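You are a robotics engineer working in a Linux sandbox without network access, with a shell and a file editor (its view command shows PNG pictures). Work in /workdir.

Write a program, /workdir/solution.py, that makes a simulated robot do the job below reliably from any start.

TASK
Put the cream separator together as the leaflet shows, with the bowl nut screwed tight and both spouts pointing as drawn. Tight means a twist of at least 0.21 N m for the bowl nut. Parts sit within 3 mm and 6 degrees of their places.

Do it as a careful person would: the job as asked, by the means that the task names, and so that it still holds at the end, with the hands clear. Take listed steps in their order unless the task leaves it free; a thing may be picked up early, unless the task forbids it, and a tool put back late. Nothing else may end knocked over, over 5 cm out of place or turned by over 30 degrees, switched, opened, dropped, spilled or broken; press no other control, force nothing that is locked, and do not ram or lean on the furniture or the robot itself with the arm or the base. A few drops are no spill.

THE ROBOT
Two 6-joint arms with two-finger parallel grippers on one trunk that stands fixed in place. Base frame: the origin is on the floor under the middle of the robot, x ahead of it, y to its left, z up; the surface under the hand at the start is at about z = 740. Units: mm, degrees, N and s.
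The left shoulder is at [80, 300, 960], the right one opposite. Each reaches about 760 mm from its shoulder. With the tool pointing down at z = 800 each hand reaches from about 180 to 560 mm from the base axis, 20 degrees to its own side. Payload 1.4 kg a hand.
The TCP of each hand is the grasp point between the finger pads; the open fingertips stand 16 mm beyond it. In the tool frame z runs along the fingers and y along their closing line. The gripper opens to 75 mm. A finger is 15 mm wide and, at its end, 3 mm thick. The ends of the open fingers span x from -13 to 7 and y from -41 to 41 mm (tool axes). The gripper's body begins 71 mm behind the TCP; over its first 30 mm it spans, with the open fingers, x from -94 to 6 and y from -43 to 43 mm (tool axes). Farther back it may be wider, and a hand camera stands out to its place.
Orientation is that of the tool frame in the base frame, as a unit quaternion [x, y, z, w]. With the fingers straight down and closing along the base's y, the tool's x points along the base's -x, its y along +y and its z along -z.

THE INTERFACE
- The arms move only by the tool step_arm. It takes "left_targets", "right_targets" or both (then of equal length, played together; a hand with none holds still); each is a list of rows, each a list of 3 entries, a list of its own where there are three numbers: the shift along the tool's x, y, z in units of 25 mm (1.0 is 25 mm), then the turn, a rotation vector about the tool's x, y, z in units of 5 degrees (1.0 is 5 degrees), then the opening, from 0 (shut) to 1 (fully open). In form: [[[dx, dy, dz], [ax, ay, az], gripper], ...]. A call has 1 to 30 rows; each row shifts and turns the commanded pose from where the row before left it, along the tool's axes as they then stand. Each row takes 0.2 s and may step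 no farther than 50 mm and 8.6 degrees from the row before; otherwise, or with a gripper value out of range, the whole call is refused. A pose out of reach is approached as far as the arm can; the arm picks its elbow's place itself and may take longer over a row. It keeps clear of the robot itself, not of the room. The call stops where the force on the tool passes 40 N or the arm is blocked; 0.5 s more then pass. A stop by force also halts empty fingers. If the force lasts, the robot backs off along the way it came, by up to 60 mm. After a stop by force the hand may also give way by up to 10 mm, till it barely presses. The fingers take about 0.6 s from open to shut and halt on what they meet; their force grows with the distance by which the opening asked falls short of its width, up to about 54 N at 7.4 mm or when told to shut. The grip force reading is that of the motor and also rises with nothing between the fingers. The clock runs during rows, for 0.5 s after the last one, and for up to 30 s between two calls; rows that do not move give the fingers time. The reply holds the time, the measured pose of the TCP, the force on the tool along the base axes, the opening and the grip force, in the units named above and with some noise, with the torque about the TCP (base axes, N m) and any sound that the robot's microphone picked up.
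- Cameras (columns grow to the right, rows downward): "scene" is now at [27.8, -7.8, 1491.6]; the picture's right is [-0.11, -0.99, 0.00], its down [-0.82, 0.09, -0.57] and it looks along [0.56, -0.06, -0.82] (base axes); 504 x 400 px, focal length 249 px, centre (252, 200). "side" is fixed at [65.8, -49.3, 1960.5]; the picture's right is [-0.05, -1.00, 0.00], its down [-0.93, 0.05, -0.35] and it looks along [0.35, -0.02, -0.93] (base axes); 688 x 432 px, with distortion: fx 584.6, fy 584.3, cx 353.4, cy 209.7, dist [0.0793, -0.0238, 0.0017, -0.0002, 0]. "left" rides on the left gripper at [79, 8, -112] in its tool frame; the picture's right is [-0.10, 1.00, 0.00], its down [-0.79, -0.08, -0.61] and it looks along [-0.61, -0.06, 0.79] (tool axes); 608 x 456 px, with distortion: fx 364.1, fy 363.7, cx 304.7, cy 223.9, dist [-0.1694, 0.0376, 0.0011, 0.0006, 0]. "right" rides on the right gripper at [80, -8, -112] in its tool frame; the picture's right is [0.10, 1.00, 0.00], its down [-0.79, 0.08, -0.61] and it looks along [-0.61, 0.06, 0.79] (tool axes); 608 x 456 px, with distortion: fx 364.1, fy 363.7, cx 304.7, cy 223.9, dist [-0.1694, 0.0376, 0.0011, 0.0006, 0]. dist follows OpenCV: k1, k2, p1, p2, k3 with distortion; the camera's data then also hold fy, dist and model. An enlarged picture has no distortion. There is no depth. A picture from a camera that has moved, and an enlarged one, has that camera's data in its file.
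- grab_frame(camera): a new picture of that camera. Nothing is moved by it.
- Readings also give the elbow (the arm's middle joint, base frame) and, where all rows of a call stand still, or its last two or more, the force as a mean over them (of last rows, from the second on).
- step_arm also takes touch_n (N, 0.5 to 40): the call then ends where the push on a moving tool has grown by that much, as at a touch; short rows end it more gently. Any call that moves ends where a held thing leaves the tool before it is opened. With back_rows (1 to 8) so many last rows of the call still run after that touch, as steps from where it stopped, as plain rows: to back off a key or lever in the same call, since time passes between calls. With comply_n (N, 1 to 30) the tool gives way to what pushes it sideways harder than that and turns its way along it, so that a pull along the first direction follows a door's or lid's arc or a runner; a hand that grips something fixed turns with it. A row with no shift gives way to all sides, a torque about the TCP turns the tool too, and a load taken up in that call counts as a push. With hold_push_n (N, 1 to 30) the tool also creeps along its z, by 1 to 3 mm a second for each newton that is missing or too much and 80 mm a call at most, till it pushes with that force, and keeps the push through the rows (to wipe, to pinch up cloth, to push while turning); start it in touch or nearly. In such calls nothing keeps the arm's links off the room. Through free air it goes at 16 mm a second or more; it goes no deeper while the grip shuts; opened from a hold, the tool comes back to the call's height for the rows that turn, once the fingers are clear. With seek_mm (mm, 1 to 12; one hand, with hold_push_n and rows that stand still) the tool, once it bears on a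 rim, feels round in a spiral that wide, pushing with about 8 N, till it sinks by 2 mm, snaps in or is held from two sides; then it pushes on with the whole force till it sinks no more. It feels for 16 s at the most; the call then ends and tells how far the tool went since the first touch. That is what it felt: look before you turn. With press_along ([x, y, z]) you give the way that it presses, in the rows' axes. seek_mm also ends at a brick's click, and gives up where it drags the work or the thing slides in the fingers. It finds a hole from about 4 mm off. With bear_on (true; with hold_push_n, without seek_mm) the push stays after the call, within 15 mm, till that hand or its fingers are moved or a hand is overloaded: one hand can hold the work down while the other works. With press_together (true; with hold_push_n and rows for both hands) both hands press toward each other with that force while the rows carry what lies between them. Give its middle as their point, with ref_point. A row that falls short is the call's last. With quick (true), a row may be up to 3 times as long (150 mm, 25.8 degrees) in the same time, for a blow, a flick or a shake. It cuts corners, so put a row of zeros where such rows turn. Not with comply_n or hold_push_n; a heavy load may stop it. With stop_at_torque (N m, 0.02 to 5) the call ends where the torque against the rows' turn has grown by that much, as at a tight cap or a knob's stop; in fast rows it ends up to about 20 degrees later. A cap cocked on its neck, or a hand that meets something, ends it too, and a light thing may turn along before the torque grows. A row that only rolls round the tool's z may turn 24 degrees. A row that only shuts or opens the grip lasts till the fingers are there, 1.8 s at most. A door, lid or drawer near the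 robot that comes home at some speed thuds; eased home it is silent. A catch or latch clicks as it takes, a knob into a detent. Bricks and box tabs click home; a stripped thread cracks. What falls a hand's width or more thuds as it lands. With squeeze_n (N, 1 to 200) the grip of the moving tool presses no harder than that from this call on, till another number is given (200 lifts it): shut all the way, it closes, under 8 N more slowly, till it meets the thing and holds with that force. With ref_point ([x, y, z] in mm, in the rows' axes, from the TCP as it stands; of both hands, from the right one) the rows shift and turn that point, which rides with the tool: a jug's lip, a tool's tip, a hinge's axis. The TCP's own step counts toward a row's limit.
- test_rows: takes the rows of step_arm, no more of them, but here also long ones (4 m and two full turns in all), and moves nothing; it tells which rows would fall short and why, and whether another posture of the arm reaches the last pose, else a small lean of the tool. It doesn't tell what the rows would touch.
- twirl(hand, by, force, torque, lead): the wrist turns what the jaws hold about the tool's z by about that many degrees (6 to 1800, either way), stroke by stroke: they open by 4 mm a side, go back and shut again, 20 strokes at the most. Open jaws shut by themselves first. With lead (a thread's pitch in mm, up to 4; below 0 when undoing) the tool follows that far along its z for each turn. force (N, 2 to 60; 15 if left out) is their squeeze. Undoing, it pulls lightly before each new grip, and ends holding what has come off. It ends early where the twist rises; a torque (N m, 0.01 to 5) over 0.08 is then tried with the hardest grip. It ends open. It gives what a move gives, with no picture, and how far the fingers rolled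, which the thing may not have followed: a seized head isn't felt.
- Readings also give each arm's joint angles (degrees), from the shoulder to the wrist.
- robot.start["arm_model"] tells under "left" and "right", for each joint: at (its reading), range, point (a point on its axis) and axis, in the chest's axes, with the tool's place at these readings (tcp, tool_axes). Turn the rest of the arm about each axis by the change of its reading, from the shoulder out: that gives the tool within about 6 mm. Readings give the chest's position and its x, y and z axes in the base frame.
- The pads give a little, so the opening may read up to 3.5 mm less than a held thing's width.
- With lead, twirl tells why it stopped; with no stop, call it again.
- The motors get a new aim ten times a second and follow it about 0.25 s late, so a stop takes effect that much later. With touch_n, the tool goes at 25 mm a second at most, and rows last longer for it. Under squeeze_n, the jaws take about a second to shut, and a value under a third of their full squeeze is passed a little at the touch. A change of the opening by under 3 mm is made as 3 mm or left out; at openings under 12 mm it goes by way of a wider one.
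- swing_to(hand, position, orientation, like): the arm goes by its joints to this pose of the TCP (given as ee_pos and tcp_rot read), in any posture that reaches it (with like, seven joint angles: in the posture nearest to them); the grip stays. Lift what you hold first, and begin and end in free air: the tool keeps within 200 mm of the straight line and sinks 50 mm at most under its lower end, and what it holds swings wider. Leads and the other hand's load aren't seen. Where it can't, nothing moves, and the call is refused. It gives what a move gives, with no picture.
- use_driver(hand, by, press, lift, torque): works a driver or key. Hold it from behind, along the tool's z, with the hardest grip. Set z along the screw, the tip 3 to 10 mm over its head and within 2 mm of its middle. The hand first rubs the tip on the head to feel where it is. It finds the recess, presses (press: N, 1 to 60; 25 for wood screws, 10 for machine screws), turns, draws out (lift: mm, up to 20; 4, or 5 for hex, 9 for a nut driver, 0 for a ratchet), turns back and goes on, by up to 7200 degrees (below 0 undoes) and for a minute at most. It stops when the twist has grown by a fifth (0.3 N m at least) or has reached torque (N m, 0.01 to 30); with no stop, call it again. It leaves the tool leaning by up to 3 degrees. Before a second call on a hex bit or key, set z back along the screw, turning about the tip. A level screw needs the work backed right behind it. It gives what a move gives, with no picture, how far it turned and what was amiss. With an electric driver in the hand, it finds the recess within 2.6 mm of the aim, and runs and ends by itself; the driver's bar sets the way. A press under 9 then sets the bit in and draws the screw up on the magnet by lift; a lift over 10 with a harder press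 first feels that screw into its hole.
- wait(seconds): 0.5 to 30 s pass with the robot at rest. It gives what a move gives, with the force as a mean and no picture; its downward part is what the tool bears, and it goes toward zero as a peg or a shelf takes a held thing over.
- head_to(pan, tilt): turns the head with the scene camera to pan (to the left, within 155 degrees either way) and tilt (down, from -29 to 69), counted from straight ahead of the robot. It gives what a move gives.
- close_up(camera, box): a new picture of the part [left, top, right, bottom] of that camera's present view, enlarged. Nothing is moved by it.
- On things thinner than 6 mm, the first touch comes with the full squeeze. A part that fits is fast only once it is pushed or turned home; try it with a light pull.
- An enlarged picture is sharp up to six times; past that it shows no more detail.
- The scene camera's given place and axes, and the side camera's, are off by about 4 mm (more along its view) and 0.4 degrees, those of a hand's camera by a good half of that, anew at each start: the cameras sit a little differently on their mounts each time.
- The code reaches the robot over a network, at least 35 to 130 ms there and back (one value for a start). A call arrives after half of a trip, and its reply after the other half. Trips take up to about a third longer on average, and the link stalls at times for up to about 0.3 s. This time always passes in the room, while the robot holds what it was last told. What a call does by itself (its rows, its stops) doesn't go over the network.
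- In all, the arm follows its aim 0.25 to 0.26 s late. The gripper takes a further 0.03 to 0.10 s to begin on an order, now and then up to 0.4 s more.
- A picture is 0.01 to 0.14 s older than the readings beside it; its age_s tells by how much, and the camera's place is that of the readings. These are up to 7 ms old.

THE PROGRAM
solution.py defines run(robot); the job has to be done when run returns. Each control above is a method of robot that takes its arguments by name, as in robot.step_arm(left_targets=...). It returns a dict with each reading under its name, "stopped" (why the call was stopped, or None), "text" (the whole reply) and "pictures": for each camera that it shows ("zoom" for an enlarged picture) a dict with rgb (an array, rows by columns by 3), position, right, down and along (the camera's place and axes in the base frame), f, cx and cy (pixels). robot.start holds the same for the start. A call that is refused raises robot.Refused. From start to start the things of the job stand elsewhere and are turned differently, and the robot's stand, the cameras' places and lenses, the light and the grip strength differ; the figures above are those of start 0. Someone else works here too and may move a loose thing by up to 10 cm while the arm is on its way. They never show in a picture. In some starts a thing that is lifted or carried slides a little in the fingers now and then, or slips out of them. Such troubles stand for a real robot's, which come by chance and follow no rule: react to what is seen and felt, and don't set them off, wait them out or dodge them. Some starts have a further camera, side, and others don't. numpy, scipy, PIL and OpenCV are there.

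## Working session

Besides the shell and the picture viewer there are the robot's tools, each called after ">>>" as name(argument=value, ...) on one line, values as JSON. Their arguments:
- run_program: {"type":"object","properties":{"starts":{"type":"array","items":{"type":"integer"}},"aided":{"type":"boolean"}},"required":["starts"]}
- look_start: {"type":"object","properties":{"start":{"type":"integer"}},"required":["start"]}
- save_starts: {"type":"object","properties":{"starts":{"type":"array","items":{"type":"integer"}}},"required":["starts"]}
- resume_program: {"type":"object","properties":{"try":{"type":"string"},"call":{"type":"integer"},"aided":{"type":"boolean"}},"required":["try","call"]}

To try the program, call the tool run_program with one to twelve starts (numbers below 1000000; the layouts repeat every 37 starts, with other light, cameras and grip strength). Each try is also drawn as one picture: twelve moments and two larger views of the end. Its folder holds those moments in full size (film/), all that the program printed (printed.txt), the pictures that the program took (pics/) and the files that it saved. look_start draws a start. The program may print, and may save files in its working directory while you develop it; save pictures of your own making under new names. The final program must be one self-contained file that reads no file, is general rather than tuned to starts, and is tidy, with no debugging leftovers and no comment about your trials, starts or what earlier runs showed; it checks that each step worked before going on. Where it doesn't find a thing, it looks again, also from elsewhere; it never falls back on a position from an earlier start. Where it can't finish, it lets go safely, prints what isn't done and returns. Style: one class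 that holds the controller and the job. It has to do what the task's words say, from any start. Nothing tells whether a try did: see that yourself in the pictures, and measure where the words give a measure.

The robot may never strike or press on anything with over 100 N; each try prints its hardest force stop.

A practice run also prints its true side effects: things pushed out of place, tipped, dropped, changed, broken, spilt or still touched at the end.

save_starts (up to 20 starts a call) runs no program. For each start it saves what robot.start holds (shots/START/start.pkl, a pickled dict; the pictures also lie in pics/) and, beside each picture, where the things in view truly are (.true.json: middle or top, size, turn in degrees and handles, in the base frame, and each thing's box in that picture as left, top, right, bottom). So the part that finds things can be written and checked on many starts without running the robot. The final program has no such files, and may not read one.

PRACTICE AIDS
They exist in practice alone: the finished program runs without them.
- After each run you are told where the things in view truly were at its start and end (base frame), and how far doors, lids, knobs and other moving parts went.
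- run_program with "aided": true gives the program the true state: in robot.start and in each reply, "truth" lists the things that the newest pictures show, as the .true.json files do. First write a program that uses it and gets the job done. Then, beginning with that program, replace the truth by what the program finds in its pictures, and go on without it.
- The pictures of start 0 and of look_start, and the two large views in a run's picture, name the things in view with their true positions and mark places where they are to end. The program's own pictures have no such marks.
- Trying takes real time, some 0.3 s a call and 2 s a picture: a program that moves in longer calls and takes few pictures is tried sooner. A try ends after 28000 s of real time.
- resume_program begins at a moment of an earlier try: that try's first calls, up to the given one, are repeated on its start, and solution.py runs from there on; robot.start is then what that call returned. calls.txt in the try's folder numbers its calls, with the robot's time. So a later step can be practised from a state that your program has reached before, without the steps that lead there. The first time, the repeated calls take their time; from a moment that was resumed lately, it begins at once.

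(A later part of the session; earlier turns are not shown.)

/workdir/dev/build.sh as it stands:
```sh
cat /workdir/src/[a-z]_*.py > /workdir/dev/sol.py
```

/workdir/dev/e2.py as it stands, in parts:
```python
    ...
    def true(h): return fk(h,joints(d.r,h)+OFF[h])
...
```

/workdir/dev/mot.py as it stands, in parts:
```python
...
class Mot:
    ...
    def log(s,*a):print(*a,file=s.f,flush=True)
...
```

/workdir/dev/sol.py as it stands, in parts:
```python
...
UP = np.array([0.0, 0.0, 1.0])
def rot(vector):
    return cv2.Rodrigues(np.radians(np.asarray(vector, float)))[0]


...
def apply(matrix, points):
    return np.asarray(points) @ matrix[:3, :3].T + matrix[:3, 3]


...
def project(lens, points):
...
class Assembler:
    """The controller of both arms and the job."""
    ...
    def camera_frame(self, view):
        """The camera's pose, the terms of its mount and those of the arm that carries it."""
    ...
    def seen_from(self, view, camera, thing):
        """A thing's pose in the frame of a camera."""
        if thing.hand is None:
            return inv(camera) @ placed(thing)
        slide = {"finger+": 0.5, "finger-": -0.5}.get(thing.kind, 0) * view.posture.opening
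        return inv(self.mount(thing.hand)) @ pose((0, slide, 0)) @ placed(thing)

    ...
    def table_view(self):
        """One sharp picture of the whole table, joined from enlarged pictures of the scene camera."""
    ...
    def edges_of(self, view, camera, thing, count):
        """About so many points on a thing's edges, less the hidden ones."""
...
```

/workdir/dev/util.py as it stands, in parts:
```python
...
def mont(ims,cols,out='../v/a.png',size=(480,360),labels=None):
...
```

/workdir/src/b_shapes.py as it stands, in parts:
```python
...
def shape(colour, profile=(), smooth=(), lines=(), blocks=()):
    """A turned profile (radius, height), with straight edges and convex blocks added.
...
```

```bash
cd /workdir; cat dev/e8.py; echo ------; cat dev/e6.py; echo -----; cat dev/util.py dev/sv.py dev/dry.py dev/b.sh; ls shots/0 shots/0/pics; cat shots/0/pics/*scene.true.json | head -80
```

```text
def run(robot):
    m=Ex(robot);h='right';arm=m.arms[h]
    m.jmove('left',slanted(B+[-30,110,210],-72,42))
    G=m.pick(h,'bottom',(608,-280,740),32,40,200,35);at=m.place(h,'bottom',G,125,[113,105.5],cs=[],dh=27);m.leave(h,'bottom',40)
    G=m.pick(h,'ring',(480,-379,749),2,16,10,25,g=(2,0,12),side=28.8,dh=-46);m.place(h,'ring',G,195,[135,122],cs=[]);m.leave(h,'ring',14)
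    G=m.pick(h,'hood',(604,-399,740),53,55,30,35,g=(2,0,9));m.place(h,'hood',G,192,[125,114],cs=[]);m.leave(h,'hood',55,up=30)
    g=(3,0,11);G=m.pick(h,'nut',(579,-182.2,740),7,50,14,38,g=g,high=230,dh=45);m.place(h,'nut',G,192,[184],dh=55,cs=[])
    hd=bearing(B-SHOULDER[h]);z=185
    def at(u):return hold(B+(z+7+(u-55)/180)*UP,hd+u,38,g)
    def st(t):m.st(h,G,'%s %.1f'%(t,wrap(bearing(m.tool(h)[:3,2])-hd)));return m.reply[h+'_ft_torque'][2]
    def sweep(a,b,n,**k):
        As=np.array([m.solve(h,at(u)) for u in np.linspace(a,b,n)]);As[0]=arm.angles;return m.follow(h,As,**k)
    def back():
        m.grip(h,48,200)
        while m.reply[h+'_opening']<44:m.grip(h,48)
        sweep(wrap(bearing(m.tool(h)[:3,2])-hd),55,16);m.settle(h,at(55),g,1.2,4)
    for k in range(26):
        m.grip(h,0,14);sweep(55,-55,16);tq=st(k);z=max(173.3,z-.6);back()
        if k%6==0 or k>17:m.shot('left',B+180*UP,30,'%d'%k)
        if tq>.18:break
    m.grip(h,0,30);st('gripped');c=arm.command.copy()
    for u in range(2,24,2):
        A=m.solve(h,at(55-u))-m.solve(h,at(55));m.send(h,[c+A])
        if st('tight %d'%u)>.7:break
    m.views('tight',B+180*UP,30);m.send(h,[arm.angles]);m.leave(h,'nut',46,180,30)
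    m.jmove('left',slanted(B+[-30,200,260],-52,42));m.jmove(h,slanted(B+[-70,-130,270],45,42))
    h='left'
    for name,P,gz,side,dh,zin,zs in[('milk',(539.2,64.2,740),53,54.3,0,200,[125,112,106,103]),('cream',(354.1,386.1,740),28,54.3,0,205,[170,160,156]),('chamber',(393,67,740),32,54.3,0,205,[190,185,182]),('float',(293,-104,740),21,0,0,240,[205,197,193]),('tank',(545.4,262,740),74,86,0,245,[228,222,218]),('plug',(337.4,-439.6,762),76,0,-35,320,[262,245,238,234])]:
        h='left' if side else 'right';o=OTHER[h]
        if name=='float':m.jmove('left',slanted(B+[-60,170,300],-62,45))
        if name=='tank':m.jmove(o,slanted(B+[-80,-150,300],45,42))
        if name=='plug':m.jmove(o,slanted(B+[-90,190,350],-62,45))
        G=m.pick(h,name,P,gz,22 if side else 36,200 if side else 20,{'tank':55,'float':25,'plug':42}.get(name,45),g=(1,0,7) if side else (2,0,10),side=side,dh=dh,high=240 if name!='plug' else 305)
        m.place(h,name,G,zin,zs,cs=[o,h,'scene'],r=110 if side else 70,dh=0);m.leave(h,name,18 if side else 34,zs[-1]+20,110,o,up=40);m.shot('scene',B+(zs[-1]+20)*UP,110,name+' seated')
------
def run(robot):
    m=Ex(robot);h='right';g=(3,0,11);hd=bearing(B-SHOULDER[h]);arm=m.arms[h];arm.opening=0
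    G=inv(hold(B+7*UP,0,38,g))@pose(B);z=184.5
    def at(u):return hold(B+(z+7+(u-55)/180)*UP,hd+u,38,g)
    def st(t):m.st(h,G,'%s %.1f'%(t,wrap(bearing(m.tool(h)[:3,2])-hd)));return m.reply[h+'_ft_torque'][2]
    def sweep(a,b,n):
        As=np.array([m.solve(h,at(u)) for u in np.linspace(a,b,n)]);As[0]=arm.angles;m.follow(h,As)
    def back():
        m.grip(h,48,200)
        while m.reply[h+'_opening']<44:m.grip(h,48)
        sweep(wrap(bearing(m.tool(h)[:3,2])-hd),55,20);m.settle(h,at(55),g,1.2,4)
    for k in range(18):
        m.grip(h,0,14);sweep(45 if k==0 else 55,-55,19);tq=st(k)
        z=181.7 if k==0 else z-.6
        back()
        if k%3==0 or tq>.18:m.shot('left',B+180*UP,30,'%d'%k)
        if tq>.18:break
    m.grip(h,0,22);st('gripped');c=arm.command.copy()
    for u in range(3,34,3):
        A=m.solve(h,at(55-u))-m.solve(h,at(55));m.send(h,[c+A]);st('tight %d'%u)
    m.shot('left',B+180*UP,30,'tight');m.shot('right',B+180*UP,30,'tight')
    m.leave(h,'nut',46,180,30)
-----
import cv2,numpy as np
def mont(ims,cols,out='../v/a.png',size=(480,360),labels=None):
    o=[]
    for k,i in enumerate(ims):
        s=min(size[0]/i.shape[1],size[1]/i.shape[0]);i=cv2.resize(np.ascontiguousarray(i),None,fx=s,fy=s,interpolation=cv2.INTER_AREA if s<1 else cv2.INTER_CUBIC)[:size[1],:size[0]]
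        c=np.zeros((size[1],size[0],3),np.uint8);c[:i.shape[0],:i.shape[1]]=i
        if labels is not None: cv2.putText(c,str(labels[k]),(3,14),0,0.5,(255,0,255),1)
        o.append(c)
    while len(o)%cols:o.append(o[0]*0)
    cv2.imwrite(out,np.vstack([np.hstack(o[j:j+cols]) for j in range(0,len(o),cols)])[:,:,::-1])
import sys,glob,pickle
from util import *
d=sorted(glob.glob('../runs/*'))[-1] if sys.argv[1]=='-' else glob.glob('../runs/'+sys.argv[1]+'*')[0]
S=[pickle.load(open(f,'rb')) for f in sorted(glob.glob(d+'/s[0-9]*.pkl'))];I=eval('list(range(len(S)))[%s]'%sys.argv[2]) if ':' in sys.argv[2] else eval(sys.argv[2]);c=int(sys.argv[3]);w=min(608,1900//c)
mont([S[i]['p']['rgb'] if S[i]['h']=='scene' else S[i]['p']['rgb'][::-1,::-1] for i in I],c,size=(w,w*3//4),labels=['%d %s'%(i,S[i]['tag']) for i in I])
import sys,os,pickle;sys.path.insert(0,'/workdir')
from solution import *
st=pickle.load(open('/workdir/shots/0/start.pkl','rb'));os.makedirs('/tmp/dry',exist_ok=True);os.chdir('/tmp/dry')
class R:
    start=st;Refused=KeyError
    T={h:forward(h,read_joints(st,h)) for h in HANDS};g={h:75 for h in HANDS};warned=0
    def wait(s,**k):
        r=dict(st,stopped=None)
        for h in HANDS:
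            a=inverse(h,s.T[h]);r[h+'_ee_pos']=s.T[h][:3,3];r[h+'_tcp_rot']=Rotation.from_matrix(s.T[h][:3,:3]).as_quat();r[h+'_joint angles']=np.insert(a*JOINT_SIGN[h]+JOINT_ZERO,2,0);r[h+'_opening']=s.g[h]
            if ((a<JOINT_LOW-3)|(a>JOINT_HIGH+3)).any() and s.warned<8:s.warned+=1;print('limit',h,a,s.T[h][:3,3])
        return r
    def step_arm(s,**k):
        for h in HANDS:
            for d,w,g in k.get(h+'_targets',[]):
                assert norm(d)<=2 and norm(w)<=1.72;s.T[h]=s.T[h]@pose(np.array(d)*25,np.array(w)*5);s.g[h]=g*75
        return s.wait()
    def grab_frame(s,camera):return st
    def close_up(s,camera,box):
        assert box[2]>box[0] and box[3]>box[1];return {'pictures':{'zoom':st['pictures'][camera]}}
run(R());print('dry ok')
cat ../src/a_geo.py cal0.py mot.py $1 > ../solution.py
shots/0:
pics
start.pkl

shots/0/pics:
000_left.json
000_left.png
000_left.true.json
000_right.json
000_right.png
000_right.true.json
000_scene.json
000_scene.png
000_scene.true.json
000_side.json
000_side.png
000_side.true.json
{"time_s": 0.0, "things": [{"name": "bowl bottom", "centre": [608.0, -280.0, 780.0], "size": [70.0, 70.0, 80.0], "yaw": 97.0, "tilt": 0, "foot_top_z": [740.0, 820.0], "box": [296, 166, 314, 188]}, {"name": "rubber ring", "centre": [480.0, -379.0, 751.0], "size": [62.0, 62.0, 4.0], "yaw": -68.0, "tilt": 0, "foot_top_z": [749.0, 753.0], "box": [331, 197, 349, 212]}, {"name": "distributor cone", "centre": [558.0, -528.0, 759.0], "size": [48.0, 48.0, 39.0], "yaw": 40.0, "tilt": 0, "foot_top_z": [740.0, 779.0], "box": [364, 177, 377, 190]}, {"name": "cone disc", "centre": [301.0, -315.0, 768.0], "size": [52.0, 51.0, 10.0], "yaw": -92.0, "tilt": 0, "foot_top_z": [763.0, 773.0], "box": [331, 243, 347, 259]}, {"name": "cone disc", "centre": [298.0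, -397.0, 768.0], "size": [52.0, 51.0, 10.0], "yaw": -92.0, "tilt": 0, "foot_top_z": [763.0, 773.0], "box": [356, 241, 373, 257]}, {"name": "cone disc", "centre": [295.0, -479.0, 768.0], "size": [52.0, 51.0, 10.0], "yaw": -92.0, "tilt": 0, "foot_top_z": [763.0, 773.0], "box": [381, 240, 398, 255]}, {"name": "cone disc", "centre": [292.0, -561.0, 768.0], "size": [52.0, 51.0, 10.0], "yaw": -92.0, "tilt": 0, "foot_top_z": [763.0, 773.0], "box": [406, 238, 424, 253]}, {"name": "cone disc", "centre": [383.0, -318.0, 768.0], "size": [52.0, 51.0, 10.0], "yaw": -92.0, "tilt": 0, "foot_top_z": [763.0, 773.0], "box": [324, 221, 340, 235]}, {"name": "cone disc", "centre": [380.0, -400.0, 768.0], "size": [52.0, 51.0, 10.0], "yaw": -92.0, "tilt": 0, "foot_top_z": [763.0, 773.0], "box": [348, 219, 364, 233]}, {"name": "cone disc", "centre": [374.0, -564.0, 768.0], "size": [52.0, 51.0, 10.0], "yaw": -92.0, "tilt": 0, "foot_top_z": [763.0, 773.0], "box": [396, 216, 412, 230]}, {"name": "necked disc", "centre": [377.0, -482.0, 773.0], "size": [52.0, 51.0, 21.0], "yaw": -92.0, "tilt": 0, "foot_top_z": [763.0, 784.0], "box": [372, 218, 389, 232]}, {"name": "bowl hood", "centre": [604.0, -399.0, 769.0], "size": [63.0, 63.0, 59.0], "yaw": -117.0, "tilt": 0, "foot_top_z": [740.0, 799.0], "box": [327, 166, 345, 185]}, {"name": "milk spout", "centre": [571.0, 56.0, 769.0], "size": [178.0, 112.0, 59.0], "yaw": -14.0, "tilt": 0, "foot_top_z": [740.0, 799.0], "box": [199, 170, 232, 215]}, {"name": "cream spout", "centre": [348.0, 353.0, 757.0], "size": [178.0, 112.0, 34.0], "yaw": -100.0, "tilt": 0, "foot_top_z": [740.0, 774.0], "box": [93, 240, 156, 277]}, {"name": "float chamber", "centre": [393.0, 67.0, 761.0], "size": [112.0, 112.0, 43.0], "yaw": -179.0, "tilt": 0, "foot_top_z": [740.0, 783.0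], "box": [198, 218, 234, 254]}, {"name": "float", "centre": [293.0, -104.0, 753.0], "size": [58.0, 58.0, 26.0], "yaw": -144.0, "tilt": 0, "foot_top_z": [740.0, 766.0], "box": [263, 253, 282, 272]}]}
```

View /workdir/start0/pics/000_scene.png

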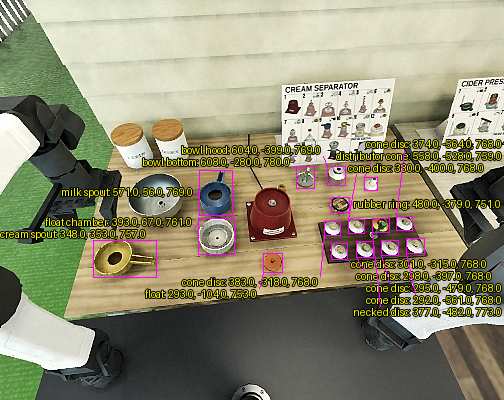

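View /workdir/start0/pics/000_side.png

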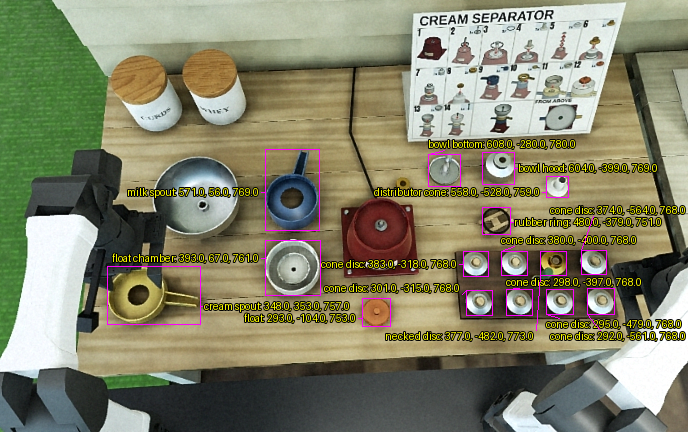

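```bash
cd /workdir/dev; cat > t.py <<'E'
import glob,cv2,numpy as np
from util import *
ims=[];L=[]
for s in range(37):
    f='../shots/%d/pics/000_side.png'%s
    if not glob.glob(f):continue
    im=cv2.imread(f)[:,:,::-1]
    g=im.min(2).astype(np.float32);g=cv2.GaussianBlur(g,(0,0),1)
    e=cv2.GaussianBlur(abs(cv2.Laplacian(g,-1))*(cv2.dilate(g,np.ones((7,7)))>200),(0,0),30)
    y,x=np.unravel_index(e[:200].argmax(),e[:200].shape)
    x=int(np.clip(x,120,im.shape[1]-120));y=int(np.clip(y,80,400))
    ims.append(im[y-80:y+100,x-120:x+120]);L.append(s)
print(L)
mont(ims,5,size=(380,285),labels=L)
E
python t.py
```

```text
[0, 1, 2, 3, 4, 5, 6, 7, 8, 9, 10, 11, 12, 13, 14, 15, 16, 17, 18, 19, 20, 21, 22, 23, 24, 25, 26, 27, 28, 29, 30, 31, 32, 33, 34, 35, 36]
```

View /workdir/v/a.png

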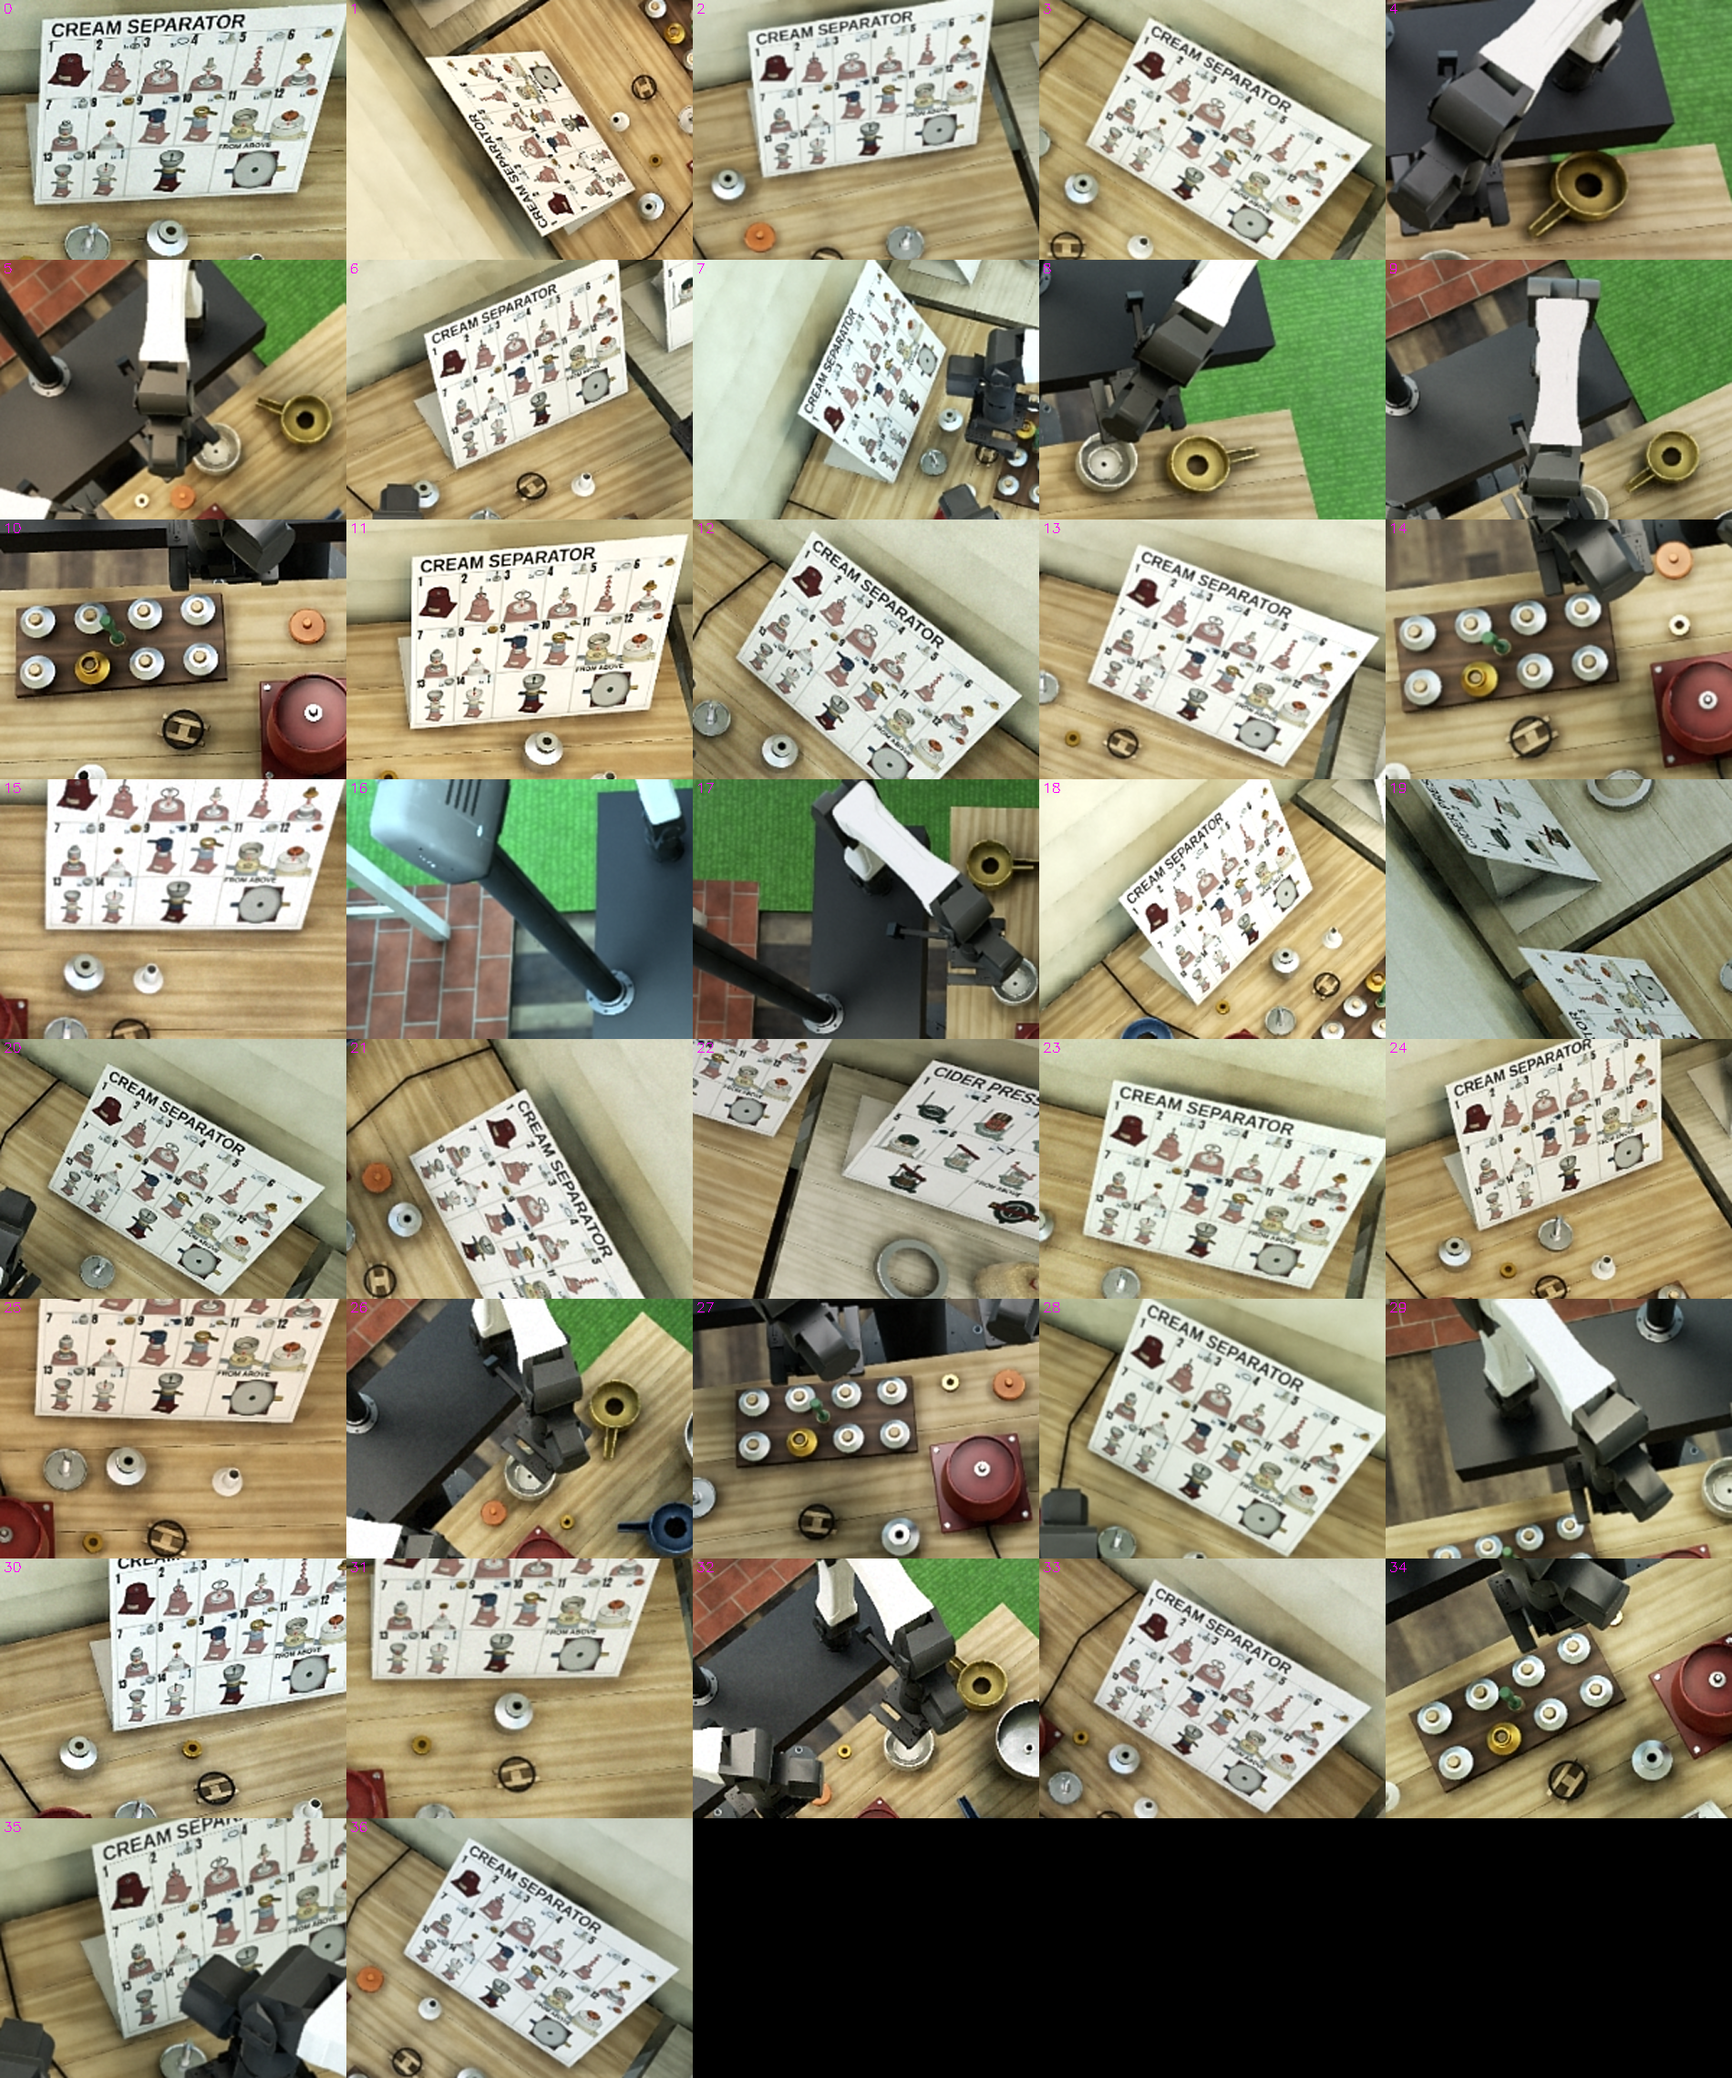

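```bash
cd /workdir/dev; cat > t.py <<'E'
import pickle,numpy as np,json,glob
L=pickle.load(open('../runs/005_start0/log.pkl','rb'))
for e in L[:8]:
    print(e[0],e[1],(e[5],e[6],e[2]['rgb'].shape,e[2]['f'],e[2]['cx']) if e[0]=='pic' else '')
# gather truth of all layouts
T={}
for s in range(37):
    d={}
    for f in glob.glob('../shots/%d/pics/*.true.json'%s):
        for t in json.load(open(f))['things']:
            c=t.get('centre') or t.get('top');d[(t['name'],tuple(c))]=t
    T[s]=list(d.values())
pickle.dump(T,open('truth.pkl','wb'))
import collections
print(collections.Counter(t['name'] for s in T for t in T[s]))
for n in sorted({t['name'] for s in T for t in T[s]}):
    A=np.array([list(t.get('centre') or t.get('top'))+[t.get('yaw',0)] for s in T for t in T[s] if t['name']==n]);print(n,A.min(0),A.max(0),[t['size'] for s in T for t in T[s] if t['name']==n][0])
E
python t.py; cat e2.py | head -40
```

```text
move left 
move right 
pic scene ('', None, (400, 504, 3), 248.6, 252.0)
pic scene ('', [90, 60, 200, 147], (400, 504, 3), 1138.8, 742.3)
pic scene ('', [90, 130, 200, 217], (400, 504, 3), 1138.8, 742.3)
pic scene ('', [90, 200, 200, 287], (400, 504, 3), 1138.8, 742.3)
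pic scene ('', [160, 60, 270, 147], (400, 504, 3), 1138.8, 421.5)
pic scene ('', [160, 130, 270, 217], (400, 504, 3), 1138.8, 421.5)
Counter({'cone disc': 259, 'bowl bottom': 37, 'rubber ring': 37, 'distributor cone': 37, 'necked disc': 37, 'bowl hood': 37, 'milk spout': 37, 'cream spout': 37, 'float chamber': 37, 'float': 37})
bowl bottom [ 360. -503.  780. -159.] [666. 176. 780. 171.] [70.0, 70.0, 80.0]
bowl hood [ 450. -545.  769. -172.] [728.   6. 769. 173.] [63.0, 63.0, 59.0]
cone disc [ 202. -564.  768.  -96.] [433. -52. 768. -83.] [52.0, 51.0, 10.0]
cream spout [ 224.  281.  757. -177.] [431. 573. 757. 174.] [178.0, 112.0, 34.0]
distributor cone [ 375. -588.  759. -179.] [660.  37. 759. 173.] [48.0, 48.0, 39.0]
float [ 229. -169.  753. -179.] [633. 339. 753. 175.] [58.0, 58.0, 26.0]
float chamber [ 274.   40.  761. -179.] [463. 285. 762. 173.] [112.0, 112.0, 43.0]
milk spout [ 508.   -4.  769. -166.] [748. 276. 769. 179.] [178.0, 112.0, 59.0]
necked disc [ 290. -482.  773.  -96.] [ 429. -219.  773.  -83.] [52.0, 51.0, 21.0]
rubber ring [ 391. -421.  751. -121.] [ 576. -137.  751.  -54.] [62.0, 62.0, 4.0]
OFF={'left':np.array([.1,.9,.06,2.83,-.37,.07]),'right':np.array([0,.37,-.57,-4.34,-.08,5.5])}
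def run(robot):
    d=Dev(robot);rng=np.random.default_rng(1)
    O={'bottom':(608,-280,780,55),'ring':(480,-379,750,48),'cone':(558,-528,759,36),'disc':(301,-315,765,36),'disc2':(383,-318,765,36),'neck':(377,-482,770,36),'hood':(604,-399,769,48),'milk':(565,58,769,100),'cream':(348,353,757,100),'chamber':(393,67,761,70),'float':(293,-104,753,38),'nut':(582,-185,746,26),'plug':(338,-440,810,70),'tank':(545,262,780,115),'base':(440,-120,800,125),'spindle':(440,-120,860,40),'rack':(338,-440,760,170)}
    def zoom(cam,C,n,X,rad):
        p=robot.start['pictures'][cam];Y=inv(C)@np.r_[X,1]
        if Y[2]<60 or np.hypot(*Y[:2])/Y[2]>1.2:return
        u,v=cv2.projectPoints(Y[None,:3],np.zeros(3),np.zeros(3),*Kd(p))[0][0,0];H,W=p['rgb'].shape[:2]
        s=rad*p['f']/Y[2]
        if cam!='scene' and not(s*.8<u<W-s*.8 and s*.8<v and (v+s*.7<190 or (abs(u-304)+s*.7<85 and v+s*.7<345) or (abs(u-304)-s*.7>150 and v+s*.7<260))):return
        s=max(s,H/12)
        d.pic(cam,[max(0,u-s*W/H),max(0,v-s),min(W,u+s*W/H),min(H,v+s)],n)
    def true(h): return fk(h,joints(d.r,h)+OFF[h])
    try:
        for h in SH: d.park(h)
        S=campose(d.pic('scene'))
        for n,o in O.items(): zoom('scene',S,n,o[:3],o[3])
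        for h in SH:
            sg=1 if h=='left' else -1
            P=[]
            while len(P)<22:
                p=np.array([rng.uniform(250,600),sg*rng.uniform(0,520),rng.uniform(860,960)])
                T=pose(ori(azim(h,p)+rng.uniform(-70,70),rng.uniform(0,35),rng.uniform(-40,40)),p)
                a=ik(h,T)
                if a is None or a[3]>-5 or a[2]<-60 or abs(a[5])>100 or a[2]>70: continue
                c=(T@MOUNT[h])[:3,3]
                if any(np.hypot(*(q[:2]-o[:2]))<o[2]+70 and q[2]<o[3]+55 for q in (p,c) for o in np.array([(440,-120,70,880),(338,-440,10,870),(545,262,90,830)])):continue
                P.append(T)
            P.sort(key=lambda T:-sg*ik(h,T)[0])
            for T in P:
                a=ik(h,T);up=a+[0,-8,-5,-20,0,0]
                d.jmove(h,up);d.jmove(h,a);d.pic(h)
                for n,o in O.items():
                    if np.linalg.norm(true(h)[:3,3]-o[:3])<330: zoom(h,true(h)@MOUNT[h],n,o[:3],o[3])
                d.jmove(h,up)
            d.park(h)
        G=np.array([400,-40,1010.])
        for (az,ti,ro,g) in [(20,45,0,1),(0,75,0,.6),(30,80,85,1),(30,80,-85,.3),(70,85,0,1),(60,30,0,0),(0,20,60,.6)]:
            d.jmove('right',pose(ori(az,ti,ro),G),g);d.r=robot.wait(seconds=1)
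            for k,(p,az2,t2) in enumerate([((420,170,1020),-90,45),((300,170,1090),-70,30)]):
```

```bash
cd /workdir/dev; cat > off.py <<'E'
import os,pickle,time,glob
os.system('sh /workdir/dev/build.sh')
from sol import *
from util import mont
np.set_printoptions(precision=2,suppress=True,linewidth=200)
TRUTH=pickle.load(open('/workdir/dev/truth.pkl','rb'))
NAMES={'bowl bottom':'bottom','rubber ring':'ring','distributor cone':'cone','cone disc':'disc','necked disc':'neck','bowl hood':'hood','milk spout':'milk','cream spout':'cream','float chamber':'chamber','float':'float','bowl nut':'nut','tank stopper':'plug','supply tank':'tank'}
def foot(t):
    c=np.array(t['centre'],float);c[2]=t['foot_top_z'][0]
    if 'spout' in t['name']:c-=33*rot(t['yaw']*UP)[:,0]
    return c
def fake(s):return Assembler(Record(start=pickle.load(open('/workdir/shots/%d/start.pkl'%(s%37),'rb'))))
def draw(A,view,things=None,k=1,marks=False,box=None):
    im=view.lens['rgb'];o=np.zeros(2)
    if box is not None:
        box=np.maximum(np.array(box).astype(int),0);im=im[box[1]:box[3],box[0]:box[2]];o=box[:2]
    im=cv2.resize(im,None,fx=k,fy=k,interpolation=cv2.INTER_CUBIC);C=A.camera_frame(view)[0]
    ms=view.marks if marks else [A.edges_of(view,C,t,450) for t in (A.things if things is None else things) if t.hand in(None,view.camera)]
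    for m in ms:
        if not m:continue
        P=project(view.lens,apply(A.seen_from(view,C,m.thing),m.points))
        for i,p in enumerate(P):cv2.circle(im,tuple((((p-o+.5)*k-.5)*16).astype(int).tolist()),14,(0,255,0) if not hasattr(m,'hits') or m.hits[i] else (255,0,255),-1,cv2.LINE_AA,4)
    return im
def crop(A,view,t,size=300,**k):
    C=A.camera_frame(view)[0];X=apply(A.seen_from(view,C,t),t.form.middle);p=project(view.lens,X);r=t.form.bound*1.1*view.lens['f']/X[2]
    return draw(A,view,k.pop('things',[t]),size/2/r,box=np.r_[p-r,p+r],**k)
E
cat > t.py <<'E'
from off import *
for s in (0,2,3):
    L=[e[2] for e in pickle.load(open('../runs/005_start%d/log.pkl'%s,'rb')) if e[0]=='pic' and e[1]=='scene'][:16]
    A=fake(s)
    def cu(camera,box):
        n=L[0];g=min(504/(box[2]-box[0]),400/(box[3]-box[1]));z=dict(n,f=n['f']*g,cx=(n['cx']-box[0])*g,cy=(n['cy']-box[1])*g,rgb=np.zeros((400,504,3),np.uint8))
        for t in L:
            sc=z['f']/t['f'];cv2.warpAffine(t['rgb'],np.c_[sc*np.eye(2),[z[c]-.5-sc*(t[c]-.5) for c in('cx','cy')]],(504,400),z['rgb'],cv2.INTER_LINEAR,cv2.BORDER_TRANSPARENT)
        return {'pictures':{'zoom':z}}
    A.robot.grab_frame=lambda camera:{'pictures':{'scene':L[0]}};A.robot.close_up=cu
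    v=A.table_view();print(v.lens['rgb'].shape,v.wood);pickle.dump((v.lens,v.wood),open('/workdir/dev/tv%d.pkl'%s,'wb'))
cv2.imwrite('../v/a.png',v.lens['rgb'][:,:,::-1])
E
python t.py
```

```text
(763, 1763, 3) [5.   0.11 0.38]
(828, 1834, 3) [5.25 0.11 0.35]
(713, 1818, 3) [5.1  0.11 0.39]
```

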